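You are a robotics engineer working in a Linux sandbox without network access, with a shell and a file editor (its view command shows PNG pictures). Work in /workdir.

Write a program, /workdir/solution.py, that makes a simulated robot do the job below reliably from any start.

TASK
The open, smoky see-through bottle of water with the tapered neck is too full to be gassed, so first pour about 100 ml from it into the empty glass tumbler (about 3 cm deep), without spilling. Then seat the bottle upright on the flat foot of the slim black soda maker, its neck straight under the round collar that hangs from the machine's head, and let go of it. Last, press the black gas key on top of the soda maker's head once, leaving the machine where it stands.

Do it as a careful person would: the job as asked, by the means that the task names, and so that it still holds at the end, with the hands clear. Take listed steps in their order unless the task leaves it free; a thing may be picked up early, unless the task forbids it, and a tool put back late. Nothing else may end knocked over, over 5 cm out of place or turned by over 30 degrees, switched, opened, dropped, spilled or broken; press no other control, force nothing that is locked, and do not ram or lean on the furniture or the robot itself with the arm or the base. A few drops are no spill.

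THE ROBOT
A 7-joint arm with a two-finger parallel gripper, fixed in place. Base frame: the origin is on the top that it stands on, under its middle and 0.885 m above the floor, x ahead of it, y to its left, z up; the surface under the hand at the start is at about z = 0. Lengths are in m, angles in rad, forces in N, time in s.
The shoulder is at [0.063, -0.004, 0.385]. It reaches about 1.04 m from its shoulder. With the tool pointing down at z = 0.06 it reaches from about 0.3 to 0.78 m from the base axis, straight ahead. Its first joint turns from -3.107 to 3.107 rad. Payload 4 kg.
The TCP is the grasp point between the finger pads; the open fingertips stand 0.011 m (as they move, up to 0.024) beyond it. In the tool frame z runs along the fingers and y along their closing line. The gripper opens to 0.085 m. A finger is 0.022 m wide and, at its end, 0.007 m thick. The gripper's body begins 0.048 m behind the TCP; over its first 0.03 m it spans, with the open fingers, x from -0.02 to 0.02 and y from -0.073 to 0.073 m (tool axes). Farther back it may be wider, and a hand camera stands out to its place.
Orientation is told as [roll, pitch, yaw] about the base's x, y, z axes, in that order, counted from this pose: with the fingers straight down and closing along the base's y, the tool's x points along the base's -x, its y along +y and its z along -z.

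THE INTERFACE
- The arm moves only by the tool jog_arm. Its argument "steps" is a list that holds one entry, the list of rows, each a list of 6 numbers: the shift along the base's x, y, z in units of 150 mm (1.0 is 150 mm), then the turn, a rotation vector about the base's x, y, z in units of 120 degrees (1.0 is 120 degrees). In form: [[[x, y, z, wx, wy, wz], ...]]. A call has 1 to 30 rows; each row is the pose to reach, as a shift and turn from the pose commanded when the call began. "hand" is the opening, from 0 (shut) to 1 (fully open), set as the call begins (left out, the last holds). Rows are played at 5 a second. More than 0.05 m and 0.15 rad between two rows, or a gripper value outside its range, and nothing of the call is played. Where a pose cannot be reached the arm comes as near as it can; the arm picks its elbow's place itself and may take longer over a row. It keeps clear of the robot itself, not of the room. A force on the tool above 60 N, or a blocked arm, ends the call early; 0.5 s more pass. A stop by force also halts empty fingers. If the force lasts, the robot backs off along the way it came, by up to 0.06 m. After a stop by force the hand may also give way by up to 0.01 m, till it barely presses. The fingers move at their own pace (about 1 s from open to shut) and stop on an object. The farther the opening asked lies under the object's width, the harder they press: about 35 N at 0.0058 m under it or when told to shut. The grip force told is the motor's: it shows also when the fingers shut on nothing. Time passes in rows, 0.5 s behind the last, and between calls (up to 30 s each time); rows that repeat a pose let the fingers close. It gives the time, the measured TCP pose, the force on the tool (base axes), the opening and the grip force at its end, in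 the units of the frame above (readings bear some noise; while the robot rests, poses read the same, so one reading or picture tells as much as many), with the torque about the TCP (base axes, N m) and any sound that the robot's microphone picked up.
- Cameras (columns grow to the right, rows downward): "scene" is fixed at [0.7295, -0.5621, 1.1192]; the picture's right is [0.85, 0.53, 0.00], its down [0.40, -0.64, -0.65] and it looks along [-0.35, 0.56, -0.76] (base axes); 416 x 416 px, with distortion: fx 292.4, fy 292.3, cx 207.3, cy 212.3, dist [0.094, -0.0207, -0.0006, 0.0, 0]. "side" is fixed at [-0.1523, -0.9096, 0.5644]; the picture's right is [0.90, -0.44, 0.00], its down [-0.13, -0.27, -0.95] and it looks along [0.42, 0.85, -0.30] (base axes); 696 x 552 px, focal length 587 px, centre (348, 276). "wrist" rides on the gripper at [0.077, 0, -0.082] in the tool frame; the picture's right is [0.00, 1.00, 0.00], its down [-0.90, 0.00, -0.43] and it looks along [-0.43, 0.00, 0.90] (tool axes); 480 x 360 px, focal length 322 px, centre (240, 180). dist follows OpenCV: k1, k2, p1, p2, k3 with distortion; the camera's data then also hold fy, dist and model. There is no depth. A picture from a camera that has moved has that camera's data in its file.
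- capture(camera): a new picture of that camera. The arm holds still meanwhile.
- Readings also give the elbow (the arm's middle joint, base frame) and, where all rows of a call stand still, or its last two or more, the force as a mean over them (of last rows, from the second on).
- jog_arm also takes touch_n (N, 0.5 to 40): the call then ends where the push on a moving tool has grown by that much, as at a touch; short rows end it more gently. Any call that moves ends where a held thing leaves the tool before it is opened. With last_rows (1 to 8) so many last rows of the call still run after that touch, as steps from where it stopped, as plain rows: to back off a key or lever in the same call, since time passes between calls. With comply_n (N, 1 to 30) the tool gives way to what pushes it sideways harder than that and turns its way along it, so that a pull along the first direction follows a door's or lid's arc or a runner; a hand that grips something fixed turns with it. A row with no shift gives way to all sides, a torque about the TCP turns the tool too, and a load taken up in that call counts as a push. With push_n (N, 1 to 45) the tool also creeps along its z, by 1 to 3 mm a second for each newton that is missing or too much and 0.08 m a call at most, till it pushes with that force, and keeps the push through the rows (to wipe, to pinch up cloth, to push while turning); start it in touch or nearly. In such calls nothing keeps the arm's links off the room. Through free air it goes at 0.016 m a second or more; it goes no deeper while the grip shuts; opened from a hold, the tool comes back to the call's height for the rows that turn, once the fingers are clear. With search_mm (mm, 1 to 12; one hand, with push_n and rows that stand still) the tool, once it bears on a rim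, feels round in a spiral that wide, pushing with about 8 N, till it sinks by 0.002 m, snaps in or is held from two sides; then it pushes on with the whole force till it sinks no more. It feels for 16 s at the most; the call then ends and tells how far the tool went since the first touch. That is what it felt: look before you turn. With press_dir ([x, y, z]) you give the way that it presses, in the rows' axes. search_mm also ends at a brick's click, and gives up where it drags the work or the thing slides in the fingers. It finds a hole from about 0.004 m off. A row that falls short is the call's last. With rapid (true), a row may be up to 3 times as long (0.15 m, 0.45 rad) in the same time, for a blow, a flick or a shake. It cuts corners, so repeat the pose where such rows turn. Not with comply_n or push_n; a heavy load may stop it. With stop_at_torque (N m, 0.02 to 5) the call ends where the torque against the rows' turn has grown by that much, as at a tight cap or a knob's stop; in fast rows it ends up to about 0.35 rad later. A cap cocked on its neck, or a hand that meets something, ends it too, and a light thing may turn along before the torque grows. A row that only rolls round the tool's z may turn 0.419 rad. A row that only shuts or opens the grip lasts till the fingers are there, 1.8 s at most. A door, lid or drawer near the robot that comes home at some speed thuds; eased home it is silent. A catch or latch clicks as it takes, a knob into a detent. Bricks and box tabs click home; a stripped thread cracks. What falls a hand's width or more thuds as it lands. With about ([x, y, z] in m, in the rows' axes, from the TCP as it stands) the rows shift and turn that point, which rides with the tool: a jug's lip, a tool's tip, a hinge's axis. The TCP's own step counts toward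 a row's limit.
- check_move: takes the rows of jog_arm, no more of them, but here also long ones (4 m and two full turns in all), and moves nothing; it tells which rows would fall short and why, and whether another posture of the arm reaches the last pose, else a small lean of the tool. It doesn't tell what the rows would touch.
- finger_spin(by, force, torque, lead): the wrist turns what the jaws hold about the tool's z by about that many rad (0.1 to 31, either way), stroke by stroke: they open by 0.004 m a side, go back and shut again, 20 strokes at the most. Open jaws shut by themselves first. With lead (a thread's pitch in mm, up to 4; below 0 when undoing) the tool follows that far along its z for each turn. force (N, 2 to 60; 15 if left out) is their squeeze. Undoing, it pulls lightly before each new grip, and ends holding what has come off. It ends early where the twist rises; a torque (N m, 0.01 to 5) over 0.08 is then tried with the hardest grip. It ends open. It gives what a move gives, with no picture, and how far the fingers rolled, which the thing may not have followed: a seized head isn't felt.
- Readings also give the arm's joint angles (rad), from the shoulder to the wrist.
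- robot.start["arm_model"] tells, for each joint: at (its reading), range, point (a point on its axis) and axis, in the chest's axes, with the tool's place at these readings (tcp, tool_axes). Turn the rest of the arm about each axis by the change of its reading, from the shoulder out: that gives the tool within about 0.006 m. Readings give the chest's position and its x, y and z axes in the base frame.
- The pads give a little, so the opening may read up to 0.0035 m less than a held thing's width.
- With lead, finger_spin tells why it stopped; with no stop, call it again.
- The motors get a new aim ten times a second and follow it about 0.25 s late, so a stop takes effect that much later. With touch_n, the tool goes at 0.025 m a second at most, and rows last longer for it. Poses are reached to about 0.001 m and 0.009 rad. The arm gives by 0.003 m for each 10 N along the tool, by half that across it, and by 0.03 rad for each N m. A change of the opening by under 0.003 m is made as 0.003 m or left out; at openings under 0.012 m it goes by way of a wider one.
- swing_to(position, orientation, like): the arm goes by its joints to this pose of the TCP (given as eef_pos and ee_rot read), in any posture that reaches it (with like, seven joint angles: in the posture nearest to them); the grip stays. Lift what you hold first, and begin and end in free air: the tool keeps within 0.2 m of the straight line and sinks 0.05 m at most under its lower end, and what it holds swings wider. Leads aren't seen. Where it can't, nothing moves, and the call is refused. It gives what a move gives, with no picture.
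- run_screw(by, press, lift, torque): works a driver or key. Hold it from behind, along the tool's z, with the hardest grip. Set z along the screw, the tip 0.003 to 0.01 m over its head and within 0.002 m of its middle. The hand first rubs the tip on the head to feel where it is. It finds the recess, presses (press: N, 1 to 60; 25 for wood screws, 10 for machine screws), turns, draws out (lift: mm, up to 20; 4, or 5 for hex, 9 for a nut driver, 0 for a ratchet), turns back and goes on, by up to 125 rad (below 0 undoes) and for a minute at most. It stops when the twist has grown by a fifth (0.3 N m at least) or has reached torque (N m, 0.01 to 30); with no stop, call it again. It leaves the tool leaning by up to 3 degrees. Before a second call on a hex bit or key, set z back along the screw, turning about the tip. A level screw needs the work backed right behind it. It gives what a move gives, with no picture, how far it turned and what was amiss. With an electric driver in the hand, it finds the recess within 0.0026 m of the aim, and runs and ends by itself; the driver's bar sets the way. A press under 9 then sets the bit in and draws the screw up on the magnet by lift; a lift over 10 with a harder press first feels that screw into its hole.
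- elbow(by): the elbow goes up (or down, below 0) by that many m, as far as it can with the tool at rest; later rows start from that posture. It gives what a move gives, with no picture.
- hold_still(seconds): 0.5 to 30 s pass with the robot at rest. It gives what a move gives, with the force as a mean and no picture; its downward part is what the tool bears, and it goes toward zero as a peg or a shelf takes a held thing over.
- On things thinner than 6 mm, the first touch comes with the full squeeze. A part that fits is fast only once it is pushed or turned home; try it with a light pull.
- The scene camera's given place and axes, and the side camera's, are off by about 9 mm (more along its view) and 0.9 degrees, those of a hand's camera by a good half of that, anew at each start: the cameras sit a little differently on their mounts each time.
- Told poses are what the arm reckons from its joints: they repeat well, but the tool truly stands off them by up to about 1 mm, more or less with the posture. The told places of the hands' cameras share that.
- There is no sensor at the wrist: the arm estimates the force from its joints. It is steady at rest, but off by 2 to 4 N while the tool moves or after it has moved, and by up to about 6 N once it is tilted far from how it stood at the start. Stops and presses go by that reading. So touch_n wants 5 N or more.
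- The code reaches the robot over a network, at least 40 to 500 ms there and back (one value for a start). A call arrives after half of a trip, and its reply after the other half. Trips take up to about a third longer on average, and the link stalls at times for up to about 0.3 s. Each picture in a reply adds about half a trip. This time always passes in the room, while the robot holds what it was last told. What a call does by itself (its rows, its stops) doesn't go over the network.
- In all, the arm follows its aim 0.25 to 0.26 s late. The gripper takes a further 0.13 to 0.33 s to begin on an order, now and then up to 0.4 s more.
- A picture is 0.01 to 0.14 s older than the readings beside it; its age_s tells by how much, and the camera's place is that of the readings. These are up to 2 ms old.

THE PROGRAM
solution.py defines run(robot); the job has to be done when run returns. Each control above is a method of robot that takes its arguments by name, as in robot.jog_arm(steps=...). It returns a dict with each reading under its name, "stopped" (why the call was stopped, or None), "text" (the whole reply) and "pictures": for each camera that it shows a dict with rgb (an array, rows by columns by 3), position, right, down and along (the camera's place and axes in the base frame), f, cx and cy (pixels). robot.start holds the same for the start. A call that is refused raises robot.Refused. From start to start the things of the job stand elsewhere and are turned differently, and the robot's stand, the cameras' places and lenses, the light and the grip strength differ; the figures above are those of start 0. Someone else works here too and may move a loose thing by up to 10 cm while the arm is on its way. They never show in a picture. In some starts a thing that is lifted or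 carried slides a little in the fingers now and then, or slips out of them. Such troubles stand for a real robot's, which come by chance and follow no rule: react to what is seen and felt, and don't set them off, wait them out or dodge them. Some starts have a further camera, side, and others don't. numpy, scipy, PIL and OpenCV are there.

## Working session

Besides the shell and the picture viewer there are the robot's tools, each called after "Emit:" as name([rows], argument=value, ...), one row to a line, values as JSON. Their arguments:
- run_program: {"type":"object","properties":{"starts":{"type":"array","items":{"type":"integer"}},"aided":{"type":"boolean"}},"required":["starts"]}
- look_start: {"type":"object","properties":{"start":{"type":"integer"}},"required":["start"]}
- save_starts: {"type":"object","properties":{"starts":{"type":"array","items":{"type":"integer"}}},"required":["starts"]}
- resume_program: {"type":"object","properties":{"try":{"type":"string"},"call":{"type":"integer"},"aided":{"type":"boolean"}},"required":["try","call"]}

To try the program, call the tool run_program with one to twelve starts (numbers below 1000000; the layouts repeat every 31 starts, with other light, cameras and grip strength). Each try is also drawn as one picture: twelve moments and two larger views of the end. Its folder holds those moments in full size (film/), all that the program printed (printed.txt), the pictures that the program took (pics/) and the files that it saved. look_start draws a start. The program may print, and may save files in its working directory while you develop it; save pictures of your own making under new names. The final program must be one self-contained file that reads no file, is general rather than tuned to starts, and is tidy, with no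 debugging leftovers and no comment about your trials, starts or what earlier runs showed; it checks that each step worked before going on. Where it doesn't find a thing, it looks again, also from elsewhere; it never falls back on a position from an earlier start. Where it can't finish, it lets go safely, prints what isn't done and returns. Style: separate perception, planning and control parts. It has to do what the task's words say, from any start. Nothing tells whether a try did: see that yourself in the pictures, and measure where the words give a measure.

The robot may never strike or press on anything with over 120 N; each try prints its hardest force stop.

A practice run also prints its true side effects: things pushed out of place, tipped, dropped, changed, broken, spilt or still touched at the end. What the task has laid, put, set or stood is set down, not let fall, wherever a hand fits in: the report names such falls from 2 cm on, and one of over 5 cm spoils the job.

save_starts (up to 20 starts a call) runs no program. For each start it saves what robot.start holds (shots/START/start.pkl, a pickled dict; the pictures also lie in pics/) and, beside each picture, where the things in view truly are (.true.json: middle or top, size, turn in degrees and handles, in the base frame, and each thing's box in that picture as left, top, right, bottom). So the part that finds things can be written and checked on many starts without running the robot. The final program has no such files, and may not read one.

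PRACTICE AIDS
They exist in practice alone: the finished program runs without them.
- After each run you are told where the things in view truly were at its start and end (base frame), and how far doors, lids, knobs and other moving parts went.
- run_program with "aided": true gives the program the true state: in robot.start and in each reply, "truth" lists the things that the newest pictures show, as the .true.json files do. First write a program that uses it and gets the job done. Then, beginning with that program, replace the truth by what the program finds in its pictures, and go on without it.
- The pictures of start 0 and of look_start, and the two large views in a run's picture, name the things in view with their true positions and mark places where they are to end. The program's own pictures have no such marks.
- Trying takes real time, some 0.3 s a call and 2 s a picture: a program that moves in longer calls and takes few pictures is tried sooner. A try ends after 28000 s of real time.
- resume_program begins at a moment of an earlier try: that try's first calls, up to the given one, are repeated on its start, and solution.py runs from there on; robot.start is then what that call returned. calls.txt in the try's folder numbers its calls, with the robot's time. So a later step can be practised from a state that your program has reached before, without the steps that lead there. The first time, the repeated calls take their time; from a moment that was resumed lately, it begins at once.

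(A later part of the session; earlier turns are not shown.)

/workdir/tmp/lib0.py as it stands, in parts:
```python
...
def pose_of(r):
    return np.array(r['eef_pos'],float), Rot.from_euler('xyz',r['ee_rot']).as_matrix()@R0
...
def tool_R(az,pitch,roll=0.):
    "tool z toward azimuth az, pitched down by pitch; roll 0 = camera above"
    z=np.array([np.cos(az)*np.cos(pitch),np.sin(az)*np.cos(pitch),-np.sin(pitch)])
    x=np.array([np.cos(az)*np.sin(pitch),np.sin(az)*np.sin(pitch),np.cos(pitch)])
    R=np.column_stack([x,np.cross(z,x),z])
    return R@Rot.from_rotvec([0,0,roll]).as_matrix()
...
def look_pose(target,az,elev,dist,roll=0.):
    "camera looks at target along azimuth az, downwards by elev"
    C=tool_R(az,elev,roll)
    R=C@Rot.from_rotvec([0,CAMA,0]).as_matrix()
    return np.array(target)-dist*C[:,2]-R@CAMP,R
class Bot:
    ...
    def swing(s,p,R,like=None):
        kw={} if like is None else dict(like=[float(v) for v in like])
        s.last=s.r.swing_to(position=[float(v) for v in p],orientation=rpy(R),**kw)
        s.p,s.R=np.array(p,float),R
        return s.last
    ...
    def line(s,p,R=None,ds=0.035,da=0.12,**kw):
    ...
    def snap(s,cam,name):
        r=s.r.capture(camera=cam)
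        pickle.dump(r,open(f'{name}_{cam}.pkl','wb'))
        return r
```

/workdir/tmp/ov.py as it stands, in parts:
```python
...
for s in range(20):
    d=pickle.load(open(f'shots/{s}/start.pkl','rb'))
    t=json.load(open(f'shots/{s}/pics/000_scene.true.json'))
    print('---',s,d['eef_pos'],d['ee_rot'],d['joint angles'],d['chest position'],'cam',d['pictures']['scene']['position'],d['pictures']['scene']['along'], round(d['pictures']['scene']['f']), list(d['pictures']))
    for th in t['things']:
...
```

View /workdir/tmp/v.png

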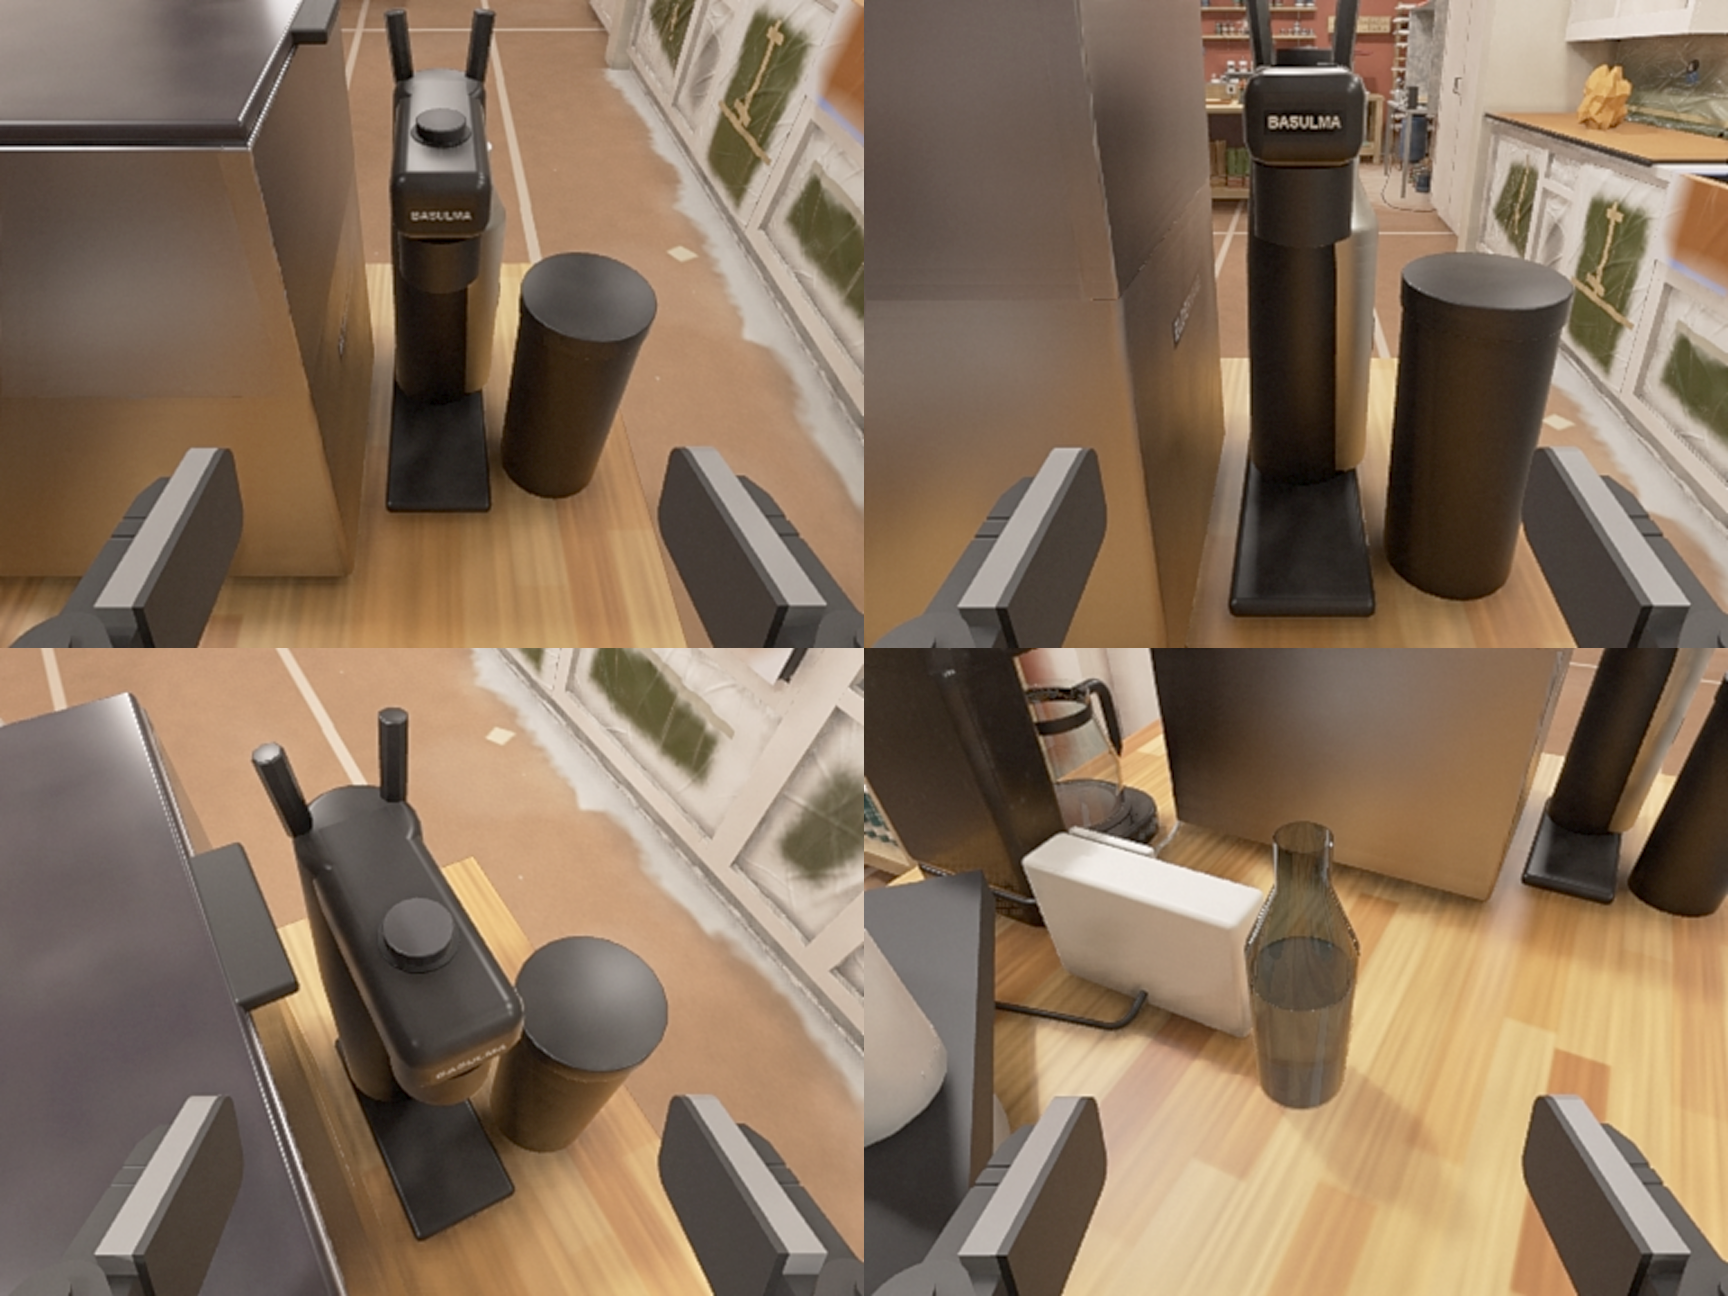

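```bash
cd /workdir && cat > tmp/ov2.py <<'E'
import pickle, json, numpy as np, cv2, sys
sys.path.insert(0,'tmp')
from lib0 import *
np.set_printoptions(precision=4,suppress=True,linewidth=200)
ims=[]
for s in range(20):
    d=pickle.load(open(f'shots/{s}/start.pkl','rb'))
    w=d['pictures']['wrist']; p,R=pose_of(d)
    sc=d['pictures']['scene']
    print(s,R.T@(w['position']-p),R.T@w['along'],R.T@w['right'],w['f'],w['cx'],w['cy'],w.get('dist'),w['rgb'].shape,'|',sc['rgb'].shape,sc.get('model'),sc.get('dist'))
    im=cv2.resize(w['rgb'][:,:,::-1],(360,270),interpolation=cv2.INTER_AREA); cv2.putText(im,str(s),(5,25),0,0.8,(0,255,255),2)
    ims.append(im)
cv2.imwrite('tmp/v.png',np.vstack([np.hstack(ims[i:i+5]) for i in range(0,20,5)]))
E
python3 tmp/ov2.py
```

```text
0 [ 0.0769  0.0006 -0.0827] [-0.43    0.001   0.9028] [ 0.002   1.     -0.0001] 321.7 240.0 180.0 None (360, 480, 3) | (416, 416, 3) radial [ 0.094  -0.0207 -0.0006  0.      0.    ]
1 [ 0.0772  0.0002 -0.0824] [-0.4294 -0.0009  0.9031] [-0.0008  1.      0.0006] 321.7 240.0 180.0 None (360, 480, 3) | (416, 416, 3) radial [ 0.094  -0.0207 -0.0006  0.      0.    ]
2 [ 0.0769 -0.0008 -0.0825] [-0.4308  0.0002  0.9025] [0.0021 1.     0.0008] 321.7 240.0 180.0 None (360, 480, 3) | (416, 416, 3) radial [ 0.094  -0.0207 -0.0006  0.      0.    ]
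3 [ 0.0768 -0.0004 -0.0824] [-0.43    0.0008  0.9028] [ 0.0019  1.     -0.0001] 321.7 240.0 180.0 None (360, 480, 3) | (416, 416, 3) radial [ 0.094  -0.0207 -0.0006  0.      0.    ]
4 [ 0.0741 -0.0003 -0.0774] [-0.4299  0.0008  0.903 ] [-0.0001  1.     -0.0009] 321.7 240.0 180.0 None (360, 480, 3) | (416, 416, 3) radial [ 0.094  -0.0207 -0.0006  0.      0.    ]
5 [ 0.0777 -0.0002 -0.0826] [-0.4306  0.0001  0.9025] [-0.0006  1.     -0.0004] 321.7 240.0 180.0 None (360, 480, 3) | (416, 416, 3) radial [ 0.094  -0.0207 -0.0006  0.      0.    ]
6 [ 0.0768  0.0001 -0.0825] [-0.4296  0.0012  0.903 ] [ 0.0007  1.     -0.001 ] 321.7 240.0 180.0 None (360, 480, 3) | (416, 416, 3) radial [ 0.094  -0.0207 -0.0006  0.      0.    ]
7 [ 0.0765  0.0006 -0.0826] [-0.431   0.001   0.9024] [-0.0003  1.     -0.0011] 321.7 240.0 180.0 None (360, 480, 3) | (416, 416, 3) radial [ 0.094  -0.0207 -0.0006  0.      0.    ]
8 [ 0.0765 -0.0004 -0.0825] [-0.4291 -0.0014  0.9034] [-0.0012  1.      0.001 ] 321.7 240.0 180.0 None (360, 480, 3) | (416, 416, 3) radial [ 0.094  -0.0207 -0.0006  0.      0.    ]
9 [ 0.0771 -0.0004 -0.0827] [-0.4298  0.0008  0.903 ] [ 0.0005  1.     -0.0005] 321.7 240.0 180.0 None (360, 480, 3) | (416, 416, 3) radial [ 0.094  -0.0207 -0.0006  0.      0.    ]
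10 [ 0.0778 -0.0004 -0.0818] [-0.4309  0.0002  0.9024] [-0.0005  1.     -0.0005] 321.7 240.0 180.0 None (360, 480, 3) | (416, 416, 3) radial [ 0.094  -0.0207 -0.0006  0.      0.    ]
11 [ 0.0772 -0.0006 -0.0823] [-0.4304 -0.0007  0.9027] [0.0013 1.     0.0013] 321.7 240.0 180.0 None (360, 480, 3) | (416, 416, 3) radial [ 0.094  -0.0207 -0.0006  0.      0.    ]
12 [ 0.0762 -0.0005 -0.0829] [-0.4305 -0.0003  0.9027] [-0.0019  1.     -0.0005] 321.7 240.0 180.0 None (360, 480, 3) | (416, 416, 3) radial [ 0.094  -0.0207 -0.0006  0.      0.    ]
13 [ 0.0769  0.0004 -0.0821] [-0.4306  0.0002  0.9025] [-0.0001  1.     -0.0002] 321.7 240.0 180.0 None (360, 480, 3) | (416, 416, 3) radial [ 0.094  -0.0207 -0.0006  0.      0.    ]
14 [ 0.0767 -0.0006 -0.0826] [-0.4301 -0.0019  0.9028] [-0.0008  1.      0.0017] 321.7 240.0 180.0 None (360, 480, 3) | (416, 416, 3) radial [ 0.094  -0.0207 -0.0006  0.      0.    ]
15 [ 0.0764 -0.0002 -0.0827] [-0.4301 -0.0006  0.9027] [0.0013 1.     0.0012] 321.7 240.0 180.0 None (360, 480, 3) | (416, 416, 3) radial [ 0.094  -0.0207 -0.0006  0.      0.    ]
16 [ 0.0766 -0.0004 -0.0821] [-0.4302  0.      0.9027] [ 0.      1.     -0.0001] 321.7 240.0 180.0 None (360, 480, 3) | (416, 416, 3) radial [ 0.094  -0.0207 -0.0006  0.      0.    ]
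17 [ 0.0776  0.     -0.0828] [-0.4293 -0.0009  0.9032] [0.0018 1.     0.0018] 321.7 240.0 180.0 None (360, 480, 3) | (416, 416, 3) radial [ 0.094  -0.0207 -0.0006  0.      0.    ]
18 [ 0.0764  0.0002 -0.0824] [-0.4308  0.0006  0.9025] [-0.0024  1.     -0.0019] 321.7 240.0 180.0 None (360, 480, 3) | (416, 416, 3) radial [ 0.094  -0.0207 -0.0006  0.      0.    ]
19 [ 0.0764  0.0008 -0.0825] [-0.4301  0.0002  0.9028] [0.0005 1.     0.0001] 321.7 240.0 180.0 None (360, 480, 3) | (416, 416, 3) radial [ 0.094  -0.0207 -0.0006  0.      0.    ]
```

View /workdir/tmp/v.png

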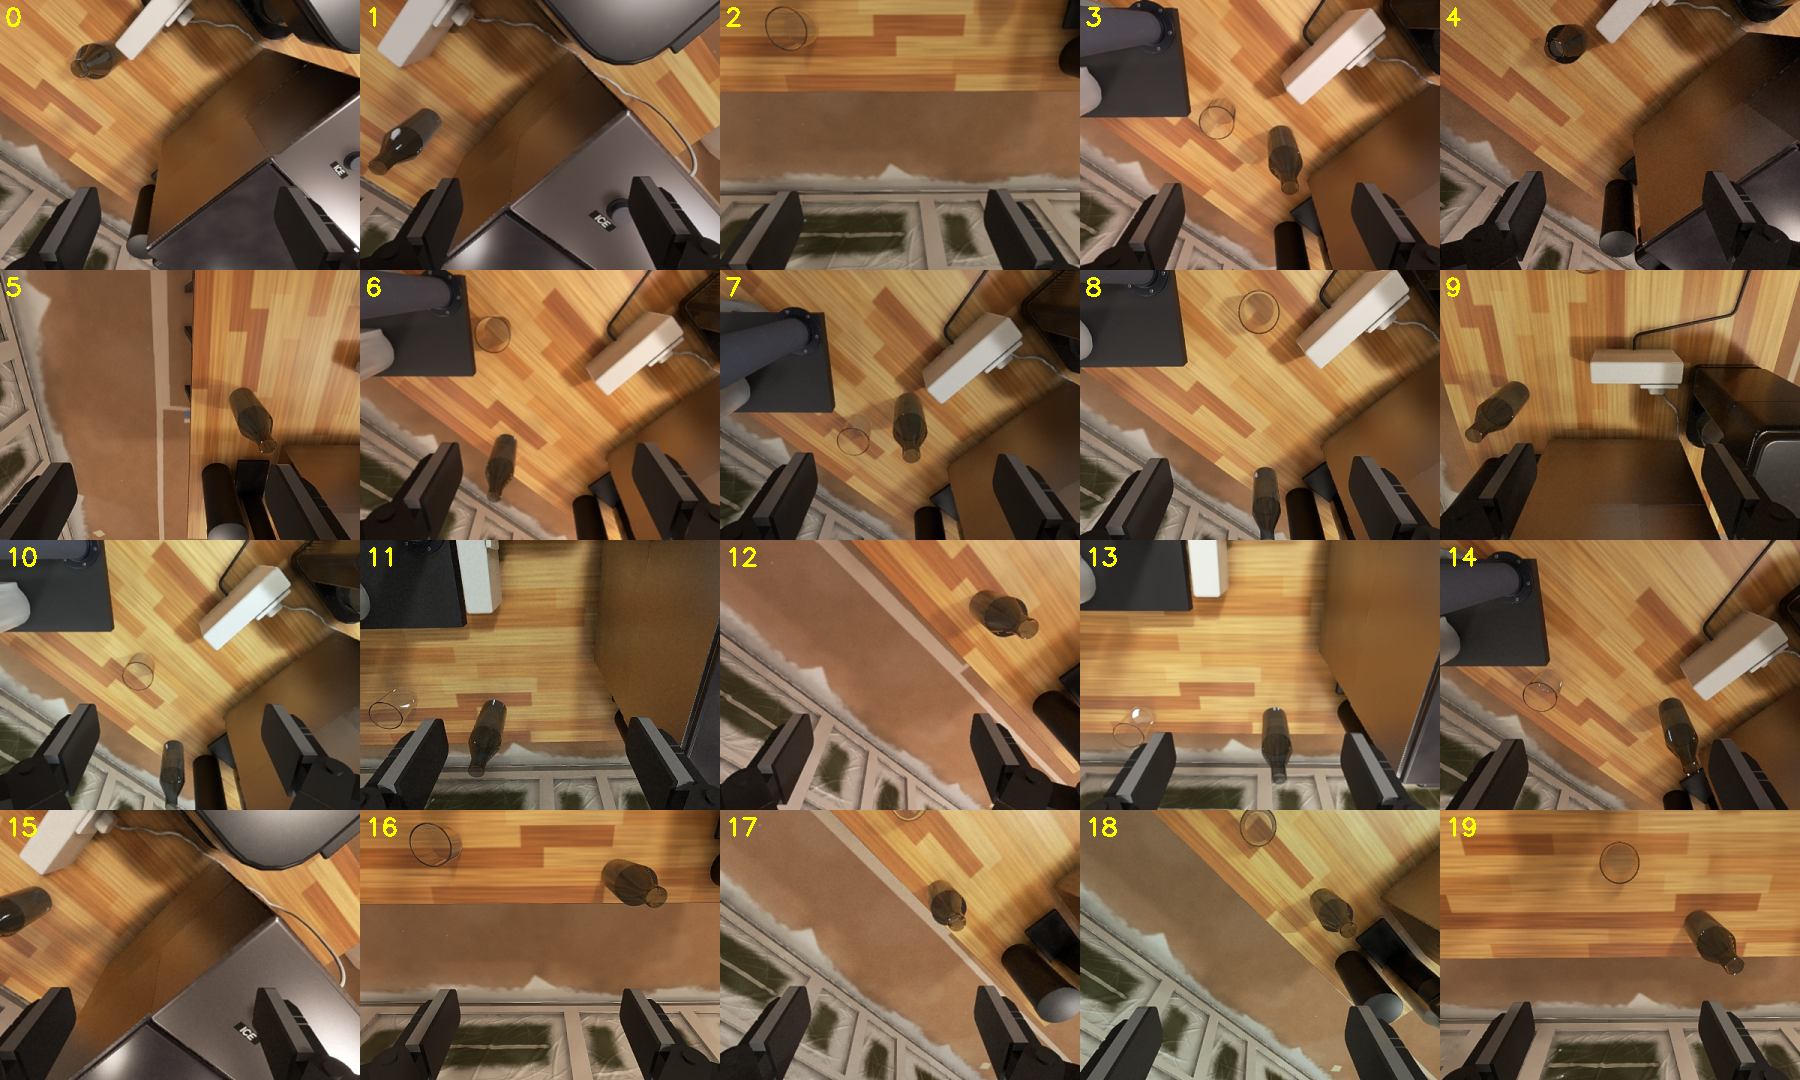

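```bash
cd /workdir && cat > tmp/kin0.py <<'E'
import numpy as np
from scipy.spatial.transform import Rotation as Rot
def skew(a):
    return np.array([[0,-a[2],a[1]],[a[2],0,-a[0]],[-a[1],a[0],0.]])
class Arm:
    def __init__(s,start):
        m=start['arm_model']; c=np.array(start['chest position'])
        s.at=np.array(m['at']); s.lo,s.hi=np.array(m['range']).T
        s.pt=np.array(m['point'])+c; s.ax=np.array(m['axis']); s.ax/=np.linalg.norm(s.ax,axis=1)[:,None]
        s.tcp=np.array(m['tcp'])+c; s.Rt=Rot.from_matrix(np.array(m['tool_axes']).T).as_matrix()
        s.K=np.array([skew(a) for a in s.ax]); s.K2=s.K@s.K
    def fk(s,q):
        q=np.atleast_2d(q); n=len(q); d=q-s.at
        R=np.tile(np.eye(3),(n,1,1)); t=np.zeros((n,3)); P=np.empty((n,7,3)); A=np.empty((n,7,3))
        for i in range(7):
            P[:,i]=R@s.pt[i]+t; A[:,i]=R@s.ax[i]
            R=R@(np.eye(3)+np.sin(d[:,i])[:,None,None]*s.K[i]+(1-np.cos(d[:,i]))[:,None,None]*s.K2[i])
            t=P[:,i]-R@s.pt[i]
        return R@s.tcp+t,R@s.Rt,P,A
    def jac(s,q):
        p,R,P,A=s.fk(q)
        return p,R,P,np.concatenate([np.cross(A,p[:,None]-P),A],2).transpose(0,2,1)
    def ik(s,p,R,q,it=60):
        q=np.atleast_2d(q).copy()
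        for _ in range(it):
            p1,R1,P,J=s.jac(q)
            e=np.concatenate([p-p1,Rot.from_matrix(R@R1.transpose(0,2,1)).as_rotvec()],1)
            dq=(J.transpose(0,2,1)@np.linalg.solve(J@J.transpose(0,2,1)+1e-4*np.eye(6),e[...,None]))[...,0]
            dq*=np.minimum(1,0.4/np.maximum(np.abs(dq).max(1),1e-9))[:,None]
            q=np.clip(q+dq,s.lo+0.1,s.hi-0.1)
        return q,np.linalg.norm(e,axis=1)<1e-3,P
    def best(s,p,R,qnow=None,w=0.02,seed=0):
        rng=np.random.default_rng(seed)
        q,ok,P=s.ik(p,R,rng.uniform(s.lo,s.hi,(300,7)))
        m=np.minimum(q-s.lo,s.hi-q).min(1)
        sc=P[:,3,2]+0.3*np.minimum(m,0.5)-(0 if qnow is None else w*np.linalg.norm(q-qnow,axis=1))-10*(~ok)
        i=sc.argmax()
        return q[i] if ok[i] else None
E
cat > solution.py <<'E'
import sys; sys.path.insert(0,'/workdir/tmp')
from lib0 import *
from kin0 import *
np.set_printoptions(precision=3,suppress=True,linewidth=200)
def run(robot):
    b=Bot(robot); arm=Arm(robot.start); log=[]
    def q(): return np.array(b.last['joint angles'])
    def go(p,R):
        qq=arm.best(np.array(p),R,q())
        if qq is None: print('no ik',p); return False
        t=b.last['clock']
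        try: r=b.swing(p,R,qq)
        except robot.Refused as ex: print('refused',ex); return False
        print('swing like',qq,'got',q(),'dt %.1f'%(r['clock']-t),'fkerr',arm.fk(q())[0][0]-r['eef_pos'],r['stopped'])
        return True
    def steps(p,R,n,tag):
        p0,R0_=b.p.copy(),b.R.copy(); w=Rot.from_matrix(R@R0_.T).as_rotvec(); seq=[(p0,R0_,q())]
        for k in range(1,n+1):
            r=b.line(p0+(np.array(p)-p0)*k/n,Rot.from_rotvec(w*k/n).as_matrix()@R0_,ds=0.03,da=0.1)
            seq.append((b.p,b.R,q())); print(tag,k,q(),r['elbow'],r['clock'],[v for kk,v in r.items() if 'reach' in kk])
        log.append(seq)
    rad=np.radians
    go([0.62,-0.1,0.5],tool_R(rad(0),rad(15)))
    steps([0.62,-0.1,0.26],tool_R(rad(0),rad(15)),4,'down')
    steps(b.p,b.R,2,'still')
    steps([0.5,-0.4,0.26],tool_R(rad(-40),rad(15)),4,'side')
    steps([0.5,-0.4,0.26],tool_R(rad(-40),rad(15),rad(-80)),3,'roll')
    steps([0.5,-0.4,0.26],tool_R(rad(-40),rad(15),rad(0)),1,'roll')
    for by in (-0.1,0.05,0.3):
        r=robot.elbow(by=by); b.last=r; print('elbow',by,r['text'].replace('\n','; '))
    steps([0.3,-0.3,0.26],tool_R(rad(20),rad(15),rad(0)),5,'in')
    # small swings
    q0=q()
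    for dz in (0.02,0.05,0.1):
        p=b.p+[0,0,dz]; qq,ok,_=arm.ik(p,b.R,q()); t=b.last['clock']
        r=b.swing(p,b.R,qq[0]); print('small swing',dz,qq[0],q(),r['clock']-t)
    # gripper portraits for the side camera
    for i,(az,pi,ro) in enumerate([(-26,0,0),(-26,0,90),(-26,0,180)]):
        if go([0.35,-0.55,0.42],tool_R(rad(az),rad(pi),rad(ro))): b.snap('side',f'g{i}'); b.snap('scene',f'g{i}')
    b.last=robot.jog_arm(steps=[[[0]*6]],hand=0.0); print(b.last['text']); b.snap('side','g3'); b.snap('wrist','g3')
    b.last=robot.jog_arm(steps=[[[0]*6]],hand=0.87); print(b.last['opening']); b.snap('wrist','g4')
    b.last=robot.jog_arm(steps=[[[0]*6]],hand=1.0)
    pickle.dump(log,open('log.pkl','wb'))
E

```

```text
(no output)
```

Emit:
run_program(starts=[0], aided=true)

```text
start 0: the program ran to its end; ended at 62 s after 41 calls; force stops 0; side effects: none; picture: runs/003_start0/film.png
truly, at the start (base frame, m): soda bottle middle [0.334, -0.013, 0.111], turned -90.0 degrees; tumbler middle [0.215, -0.318, 0.046], turned 178.0 degrees; soda maker stand top [0.733, 0.151, 0.016], turned -45.0 degrees; soda maker gas key middle [0.751, 0.168, 0.34], slid to -0.0 (shut 0.0, open 0.004); ice maker ice key middle [0.421, 0.407, 0.416], slid to -0.0 (shut 0.0, open 0.004); ice maker lid middle [0.603, 0.295, 0.407], turned to -0.0 degrees (shut 0.0, open 100.0); coffee machine lid middle [0.168, 0.387, 0.346], turned to -0.0 degrees (shut 0.0, open 100.0)
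truly, at the end (base frame, m): soda bottle middle [0.334, -0.013, 0.111], turned -90.0 degrees; tumbler middle [0.215, -0.318, 0.046], turned 178.0 degrees; soda maker stand top [0.733, 0.151, 0.016], turned -45.0 degrees; soda maker gas key middle [0.751, 0.168, 0.34], slid to -0.0 (shut 0.0, open 0.004)
truly, parts that move: soda maker gas key slides from 0 (shut) to 4 (open) mm: -0 at the start, -0 to -0 on the way, -0 at the end; ice maker ice key slides from 0 (shut) to 4 (open) mm: -0 at the start, -0 to -0 on the way, -0 at the end; ice maker lid turns from 0 (shut) to 100 (open) degrees: -0 at the start, -0 to -0 on the way, -0 at the end; coffee machine lid turns from 0 (shut) to 100 (open) degrees: -0 at the start, -0 to -0 on the way, -0 at the end; soda maker bottle collar slides from 0 (shut) to 30 (open) mm: 0 at the start, 0 to 0 on the way, 0 at the end
.5369]; chest position: [0.0, -0.0001, 0.3849]; chest axes: [[1.0, 0.0, 0.0], [0.0, 1.0, 0.0], [0.0, 0.0, 1.0]]
elbow 0.3 clock: 31.8; eef_pos: [0.5002, -0.4003, 0.2598]; ee_rot: [0.01, 1.306, 2.45]; contact_force: [3.5, 1.5, 2.8]; torque: [0.34, 0.53, -0.94]; opening: 0.0852; grip_force: 0.0; joint angles: [-0.518, 0.901, 0.344, 2.36, -3.037, 1.414, 2.878]; elbow: [0.3449, -0.1691, 0.6442]; out of reach, approached as far as the arm can: row 1; chest position: [0.0, -0.0001, 0.3849]; chest axes: [[1.0, 0.0, 0.0], [0.0, 1.0, 0.0], [0.0, 0.0, 1.0]]
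in 1 [-0.632  0.97   0.572  2.435 -2.588  1.695  2.826] [0.3382, -0.2109, 0.6199] 32.9 []
in 2 [-0.801  1.012  0.705  2.407 -2.162  1.868  2.932] [0.305, -0.263, 0.604] 34.1 []
in 3 [-1.023  0.991  0.667  2.297 -1.773  1.848  3.065] [0.2383, -0.306, 0.6121] 35.4 []
in 4 [-0.967  1.087  0.876  2.222 -1.639  2.051  3.06 ] [0.2669, -0.3131, 0.5759] 36.4 ['row 2 (row 2: joint 6, 7 at its end (1 is at the shoulder); short by 0.006 m and 0.017 rad)']
in 5 [-0.979  1.086  0.885  2.192 -1.597  2.054  3.056] [0.263, -0.315, 0.5771] 37.1 ['row 1 (row 1: joint 6, 7 at its end (1 is at the shoulder); short by 0.009 m and 0.035 rad)']
small swing 0.02 [-1.496  0.862  0.256  2.015 -1.136  1.602  2.954] [-1.51   0.859  0.237  2.016 -1.131  1.59   2.958] 2.3999999999999986
small swing 0.05 [-1.501  0.735  0.248  2.015 -1.111  1.638  2.851] [-1.503  0.733  0.246  2.018 -1.11   1.634  2.845] 1.1000000000000014
small swing 0.1 [-1.485  0.512  0.264  1.954 -1.099  1.75   2.592] [-1.494  0.508  0.255  1.958 -1.1    1.744  2.594] 1.5
swing like [-1.33   0.729  0.308  1.98  -2.071  1.537  2.646] got [-1.325  0.731  0.318  1.977 -2.073  1.543  2.642] dt 3.6 fkerr [-0.    -0.     0.001] None
swing like [-1.506  0.715  0.054  1.973 -2.019  1.397  1.148] got [-1.489  0.714  0.079  1.972 -2.021  1.408  1.14 ] dt 5.3 fkerr [0. 0. 0.] None
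swing like [-1.535  0.716  0.013  1.972 -2.011  1.374 -0.412] got [-1.534  0.719  0.014  1.972 -2.016  1.379 -0.407] dt 5.5 fkerr [ 0. -0.  0.] None
clock: 58.6
eef_pos: [0.3499, -0.5505, 0.4194]
ee_rot: [-2.761, -1.567, 2.306]
contact_force: [3.2, 2.1, 2.2]
mean force: [3.25, 2.08, 2.19]
torque: [0.59, 0.42, -0.72]
opening: 0.0
grip_force: 27.9
joint angles: [-1.534, 0.719, 0.014, 1.972, -2.016, 1.379, -0.407]
elbow: [0.065, -0.277, 0.7009]
joints allow a turn about the tool's z of: [2.793, -3.84]
chest position: [0.0, -0.0001, 0.3849]
chest axes: [[1.0, 0.0, 0.0], [0.0, 1.0, 0.0], [0.0, 0.0, 1.0]]
0.0744
```

```bash
cd /workdir && head -18 runs/003_start0/printed.txt | cut -c1-330; python3 -c "
import cv2,numpy as np,pickle
L=lambda n:pickle.load(open(f'runs/003_start0/{n}.pkl','rb'))['pictures']
ims=[L(f'g{i}_side')['side']['rgb'][:,:,::-1][110:340,250:696] for i in range(4)]
ims=[cv2.resize(im,None,fx=2,fy=2,interpolation=cv2.INTER_CUBIC) for im in ims]
g=lambda im:(255*(im/255.)**0.6).astype(np.uint8)
cv2.imwrite('tmp/v.png',g(np.vstack([np.hstack(ims[:2]),np.hstack(ims[2:])])))
"
```

```text
swing like [-0.533  0.142 -0.184  2.214 -2.517  0.589  2.723] got [-0.422  0.14  -0.056  2.22  -2.487  0.614  2.688] dt 8.0 fkerr [-0.     0.001  0.   ] None
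down 1 [-0.424  0.286 -0.072  2.318 -2.67   0.806  2.918] [0.1651, -0.0541, 0.7889] 9.1 []
down 2 [-0.255  0.464  0.145  2.389 -2.698  1.068  2.953] [0.241, -0.0532, 0.7611] 10.0 []
down 3 [-0.108  0.691  0.349  2.426 -2.712  1.347  2.911] [0.328, -0.035, 0.7082] 11.0 []
down 4 [ 0.009  0.949  0.506  2.419 -2.766  1.597  2.813] [0.404, -0.0029, 0.627] 11.9 []
still 1 [ 0.009  0.949  0.506  2.419 -2.768  1.597  2.813] [0.404, -0.0029, 0.627] 12.7 []
still 2 [ 0.009  0.949  0.504  2.419 -2.768  1.597  2.813] [0.404, -0.0031, 0.6281] 13.4 []
side 1 [-0.082  0.97   0.55   2.463 -2.813  1.641  2.775] [0.4071, -0.0351, 0.62] 14.6 []
side 2 [-0.175  0.979  0.576  2.466 -2.869  1.628  2.733] [0.4048, -0.0669, 0.6161] 15.7 []
side 3 [-0.255  0.983  0.599  2.435 -2.941  1.566  2.683] [0.399, -0.095, 0.6149] 17.0 []
side 4 [-0.326  0.979  0.62   2.367 -3.011  1.45   2.642] [0.3911, -0.119, 0.6157] 18.4 []
roll 1 [-0.073  1.196  1.028  2.375 -2.978  1.499  2.684] [0.4521, -0.037, 0.5339] 19.9 []
roll 2 [ 0.063  1.484  1.344  2.381 -2.978  1.56   2.728] [0.4801, 0.016, 0.4149] 21.5 []
roll 3 [ 0.106  1.759  1.59   2.382 -2.997  1.606  2.822] [0.471, 0.0319, 0.3002] 23.1 []
roll 1 [-0.019  1.278  1.131  2.377 -2.978  1.515  2.089] [0.4639, -0.017, 0.5011] 26.4 []
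elbow -0.1 clock: 28.4; eef_pos: [0.5, -0.4003, 0.2595]; ee_rot: [0.012, 1.307, 2.452]; contact_force: [3.6, 2.5, 2.7]; torque: [0.5, 0.38, -0.74]; opening: 0.0852; grip_force: 0.0; joint angles: [-0.009, 1.302, 1.154, 2.377, -2.979, 1.522, 2.059]; elbow: [0.467, -0.0128, 0.4912]; chest position: [0.0, -0.0001, 0.3849]; chest ax
elbow 0.05 clock: 29.6; eef_pos: [0.4999, -0.4003, 0.2598]; ee_rot: [0.012, 1.307, 2.452]; contact_force: [3.3, 2.3, 2.7]; torque: [0.58, 0.51, -0.83]; opening: 0.0852; grip_force: 0.0; joint angles: [-0.079, 1.187, 1.012, 2.375, -2.985, 1.496, 2.236]; elbow: [0.4497, -0.039, 0.5369]; chest position: [0.0, -0.0001, 0.3849]; ches
elbow 0.3 clock: 31.8; eef_pos: [0.5002, -0.4003, 0.2598]; ee_rot: [0.01, 1.306, 2.45]; contact_force: [3.5, 1.5, 2.8]; torque: [0.34, 0.53, -0.94]; opening: 0.0852; grip_force: 0.0; joint angles: [-0.518, 0.901, 0.344, 2.36, -3.037, 1.414, 2.878]; elbow: [0.3449, -0.1691, 0.6442]; out of reach, approached as far as the arm can:
```

View /workdir/tmp/v.png

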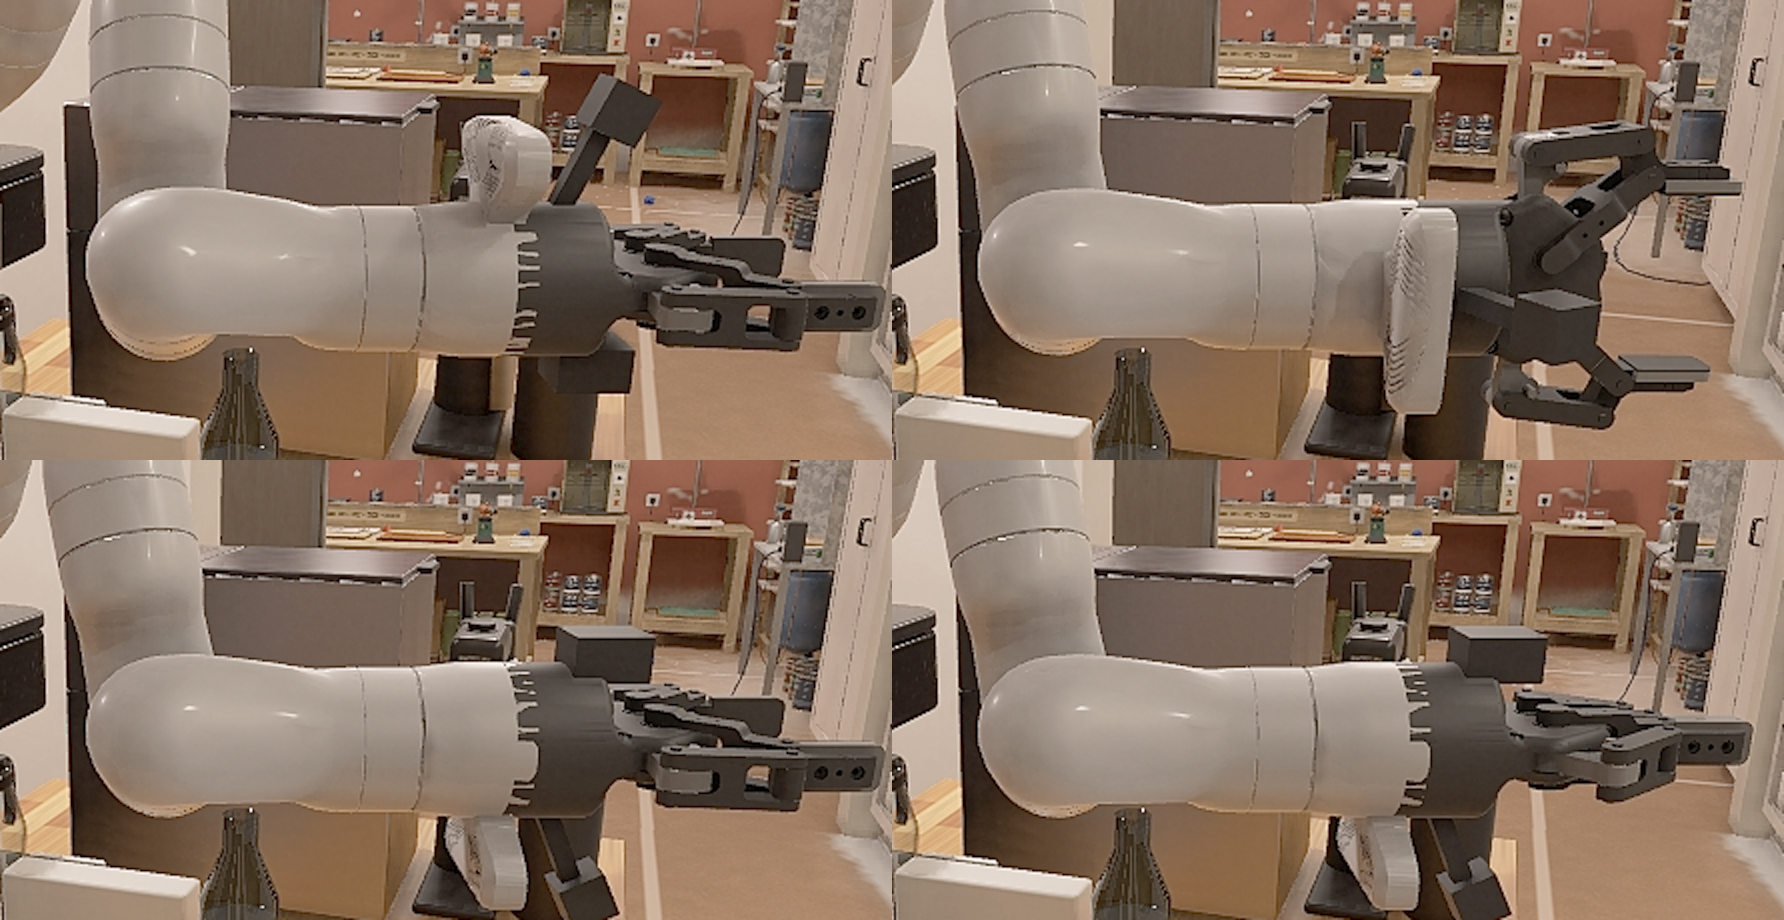

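```bash
cd /workdir && cat > tmp/ctl.py <<'E'
import sys,pickle; sys.path.insert(0,'tmp')
from lib0 import *; from kin0 import *
np.set_printoptions(precision=3,suppress=True,linewidth=200)
arm=Arm(pickle.load(open('shots/0/start.pkl','rb')))
def sim(q0,q1,n=20):
    p0,Ra,_,_=arm.fk(q0); p1,Rb,_,_=arm.fk(q1); w=Rot.from_matrix(Rb[0]@Ra[0].T).as_rotvec(); q=np.array([q0])
    for k in range(1,n+1):
        p=p0[0]+(p1[0]-p0[0])*k/n; R=Rot.from_rotvec(w*k/n).as_matrix()@Ra[0]
        for _ in range(3):
            pp,RR,P,J=arm.jac(q); e=np.r_[p-pp[0],Rot.from_matrix(R@RR[0].T).as_rotvec()]
            q=q+np.linalg.pinv(J[0])@e
    N=np.linalg.svd(J[0])[2][-1]
    return q[0],N*np.sign(N[0])
pairs=[([-1.536, 0.555, -1.187, 1.902, -0.955, 0.827, 1.92],[-1.459, 0.789, -1.14, 2.039, -0.983, 0.604, 2.189]),
([-1.499, 0.984, -1.342, 2.042, -1.232, 0.6, 2.431],[-1.445, 1.639, -1.133, 2.026, -0.927, 0.396, 2.794]),
([-0.946, 0.599, -1.593, 1.84, -1.799, -0.565, 2.227],[-0.874, 0.595, -1.421, 1.957, -1.497, -0.442, 1.918]),
([-1.998, 0.998, -1.386, 1.41, -0.222, 1.841, 1.745],[-1.97, 1.304, -1.196, 1.59, 0.082, 1.574, 1.963])]
for seq in pickle.load(open('runs/003_start0/log.pkl','rb')):
    pairs+=[(a[2],b[2]) for a,b in zip(seq,seq[1:])]
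for a,b in pairs:
    s,N=sim(np.array(a),np.array(b)); print(np.array(b),'err',np.array(b)-s,'null %.3f'%((np.array(b)-s)@N),N)
E
python3 tmp/ctl.py
```

```text
[-1.459  0.789 -1.14   2.039 -0.983  0.604  2.189] err [-0.001  0.002 -0.002 -0.     0.003 -0.002 -0.002] null -0.005 [ 0.19  -0.329  0.481  0.005 -0.522  0.397  0.44 ]
[-1.445  1.639 -1.133  2.026 -0.927  0.396  2.794] err [-0.044  0.092 -0.101 -0.001  0.189 -0.119 -0.157] null -0.305 [ 0.182 -0.333  0.384  0.005 -0.553  0.46   0.436]
[-0.874  0.595 -1.421  1.957 -1.497 -0.442  1.918] err [-0.     0.001 -0.001 -0.     0.    -0.001  0.   ] null -0.002 [ 0.092 -0.474  0.567  0.002 -0.197  0.634 -0.065]
[-1.97   1.304 -1.196  1.59   0.082  1.574  1.963] err [-0.001  0.004 -0.006 -0.     0.004  0.    -0.006] null -0.010 [ 0.144 -0.395  0.589  0.006 -0.406 -0.032  0.557]
[-0.424  0.286 -0.072  2.318 -2.67   0.806  2.918] err [-0.044  0.002 -0.053 -0.001 -0.012 -0.008  0.02 ] null -0.073 [ 0.599 -0.024  0.725  0.02   0.168  0.104 -0.274]
[-0.255  0.464  0.145  2.389 -2.698  1.068  2.953] err [ 0.147 -0.002  0.191  0.005  0.044  0.036 -0.093] null 0.264 [ 0.555 -0.032  0.718  0.02   0.173  0.129 -0.359]
[-0.108  0.691  0.349  2.426 -2.712  1.347  2.911] err [ 0.151  0.018  0.205  0.006  0.033  0.052 -0.123] null 0.290 [ 0.526  0.027  0.707  0.02   0.121  0.17  -0.424]
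[ 0.009  0.949  0.506  2.419 -2.766  1.597  2.813] err [ 0.137  0.042  0.189  0.005  0.002  0.057 -0.148] null 0.285 [ 0.495  0.107  0.669  0.018  0.019  0.196 -0.507]
[ 0.009  0.949  0.506  2.419 -2.768  1.597  2.813] err [ 0.  0.  0.  0. -0.  0. -0.] null 0.000 [ 0.465  0.186  0.653  0.016 -0.006  0.204 -0.531]
[ 0.009  0.949  0.504  2.419 -2.768  1.597  2.813] err [-0.001 -0.    -0.001 -0.     0.    -0.     0.001] null -0.001 [ 0.465  0.186  0.653  0.016 -0.006  0.204 -0.531]
[-0.082  0.97   0.55   2.463 -2.813  1.641  2.775] err [ 0.01   0.004  0.014  0.    -0.     0.004 -0.012] null 0.022 [ 0.457  0.2    0.648  0.016 -0.002  0.181 -0.546]
[-0.175  0.979  0.576  2.466 -2.869  1.628  2.733] err [-0.001 -0.    -0.001 -0.    -0.    -0.     0.001] null -0.002 [ 0.448  0.218  0.642  0.015  0.005  0.152 -0.562]
[-0.255  0.983  0.599  2.435 -2.941  1.566  2.683] err [-0.    -0.    -0.001 -0.    -0.    -0.     0.001] null -0.001 [ 0.443  0.228  0.639  0.015  0.021  0.111 -0.574]
[-0.326  0.979  0.62   2.367 -3.011  1.45   2.642] err [-0.004 -0.002 -0.006 -0.    -0.    -0.001  0.005] null -0.009 [ 0.436  0.237  0.636  0.015  0.049  0.071 -0.584]
[-0.073  1.196  1.028  2.375 -2.978  1.499  2.684] err [ 0.137  0.146  0.233  0.004  0.014  0.036 -0.256] null 0.401 [ 0.386  0.312  0.606  0.012  0.045  0.084 -0.614]
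[ 0.063  1.484  1.344  2.381 -2.978  1.56   2.728] err [ 0.056  0.15   0.152  0.001 -0.001  0.029 -0.212] null 0.307 [ 0.218  0.467  0.51   0.006  0.005  0.095 -0.682]
[ 0.106  1.759  1.59   2.382 -2.997  1.606  2.822] err [ 0.009  0.107  0.094  0.    -0.009  0.016 -0.142] null 0.202 [ 0.068  0.525  0.465  0.002 -0.037  0.081 -0.704]
[-0.019  1.278  1.131  2.377 -2.978  1.515  2.089] err [ 0.004  0.007  0.009  0.     0.     0.002 -0.011] null 0.016 [ 0.251  0.445  0.527  0.007  0.016  0.094 -0.672]
[-0.632  0.97   0.572  2.435 -2.588  1.695  2.826] err [ 0.089  0.036  0.125  0.003 -0.006  0.057 -0.094] null 0.193 [ 0.476  0.161  0.659  0.017 -0.017  0.294 -0.477]
[-0.801  1.012  0.705  2.407 -2.162  1.868  2.932] err [ 0.004  0.003  0.006  0.    -0.001  0.005 -0.004] null 0.010 [ 0.414  0.267  0.62   0.014 -0.1    0.49  -0.351]
[-1.023  0.991  0.667  2.297 -1.773  1.848  3.065] err [-0.085 -0.06  -0.131 -0.003  0.023 -0.124  0.03 ] null -0.212 [ 0.381  0.31   0.605  0.012 -0.123  0.594 -0.157]
[-0.967  1.087  0.876  2.222 -1.639  2.051  3.06 ] err [ 0.109  0.087  0.175  0.004 -0.034  0.173 -0.012] null 0.285 [ 0.412  0.266  0.632  0.014 -0.11   0.589 -0.027]
[-0.979  1.086  0.885  2.192 -1.597  2.054  3.056] err [-0.001 -0.001 -0.002 -0.     0.    -0.002  0.   ] null -0.003 [ 0.347  0.345  0.596  0.011 -0.136  0.622 -0.029]
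```

```bash
cd /workdir && cat > solution.py <<'E'
import sys; sys.path.insert(0,'/workdir/tmp')
from lib0 import *
from kin0 import *
np.set_printoptions(precision=3,suppress=True,linewidth=200)
def run(robot):
    b=Bot(robot); arm=Arm(robot.start); rad=np.radians
    T={t['name']:t for t in robot.start['truth']}
    def q(): return np.array(b.last['joint angles'])
    def go(p,R,name):
        az=np.arctan2(p[1],p[0]-0.06)
        qq,ok,_=arm.ik(np.array(p),R,np.array([az,0.3,0,1.6,0,0.5,0]))
        qq=qq[0] if ok[0] else arm.best(np.array(p),R,q())
        if qq is None: print('no ik',p); return False
        try: r=b.swing(p,R,qq)
        except robot.Refused as ex: print('refused',ex); return False
        print(name,p,'like',qq,'got',q(),r['stopped'])
        b.snap('wrist',name)
        return True
    st=np.array(T['soda maker stand']['top']); bo=np.array(T['soda bottle']['centre']); tu=np.array(T['tumbler']['centre'])
    a0=T['soda maker stand']['yaw']+90
    V=[([0.45,0.25,0],30,80,0.7),([0.3,0.45,0],60,80,0.7),([0.1,0.3,0],50,105,0.65),([0.45,-0.1,0],-10,80,0.7),(st+[0,0,0.15],a0,50,0.6),(st+[0,0,0.15],a0,75,0.45),
       (st+[0,0,0.2],a0-30,45,0.42),(st+[0,0,0.2],a0+5,45,0.42),(st+[0,0,0.2],a0,20,0.36),(st+[0,0,0.25],a0+35,35,0.3)]
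    for i,(tg,a,e,d) in enumerate(V):
        p,R=look_pose(tg,rad(a),rad(e),d); go(p,R,f'v{i:02d}')
    p,R=look_pose(bo,rad(a0),rad(50),0.5); go(p,R,'w0')
    p,R=look_pose(bo,rad(a0+20),rad(30),0.3); go(p,R,'w1')
    p,R=look_pose(bo,rad(a0+20),rad(50),0.5); go(p,R,'w2')
    p,R=look_pose(tu,rad(a0-20),rad(80),0.45); go(p,R,'w3')
E
sed -i 's/(st+\[0,0,0.25\],a0+35,35,0.3)/(st+[0,0,0.25],a0+30,40,0.36)/' solution.py
cat > tmp/cam0.py <<'E'
import numpy as np, cv2, pickle
from scipy.spatial.transform import Rotation as Rot
class Cam:
    def __init__(s,pic,corr=None):
        s.rgb=pic['rgb']; s.p=np.array(pic['position'],float); s.R=Rot.from_matrix(np.column_stack([pic['right'],pic['down'],pic['along']])).as_matrix()
        s.f=pic['f']; s.fy=pic.get('fy',s.f); s.cx=pic['cx']; s.cy=pic['cy']; s.dist=pic.get('dist')
        if corr is not None:
            s.p=s.p+s.R@corr[:3]; s.R=s.R@Rot.from_rotvec(corr[3:]).as_matrix()
    def proj(s,X):
        c=(np.asarray(X,float)-s.p)@s.R; x=c[...,0]/c[...,2]; y=c[...,1]/c[...,2]
        if s.dist is not None:
            k1,k2,p1,p2,k3=s.dist; r2=x*x+y*y; g=1+r2*(k1+r2*(k2+r2*k3))
            x,y=x*g+2*p1*x*y+p2*(r2+2*x*x),y*g+p1*(r2+2*y*y)+2*p2*x*y
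        return np.stack([s.f*x+s.cx-0.5,s.fy*y+s.cy-0.5],-1)
    def ray(s,uv):
        uv=np.asarray(uv,float)+0.5
        if s.dist is not None:
            K=np.array([[s.f,0,s.cx],[0,s.fy,s.cy],[0,0,1.]]); xy=cv2.undistortPoints(uv.reshape(-1,1,2),K,np.array(s.dist)).reshape(uv.shape)
        else: xy=(uv-[s.cx,s.cy])/[s.f,s.fy]
        d=np.concatenate([xy,np.ones(xy.shape[:-1]+(1,))],-1)@s.R.T
        return d/np.linalg.norm(d,axis=-1,keepdims=True)
    def onz(s,uv,z):
        d=s.ray(uv); return s.p+d*((z-s.p[2])/d[...,2])[...,None]
def load(path,cam='wrist',corr=None):
    return Cam(pickle.load(open(path,'rb'))['pictures'][cam],corr)
E
```

```text
(no output)
```

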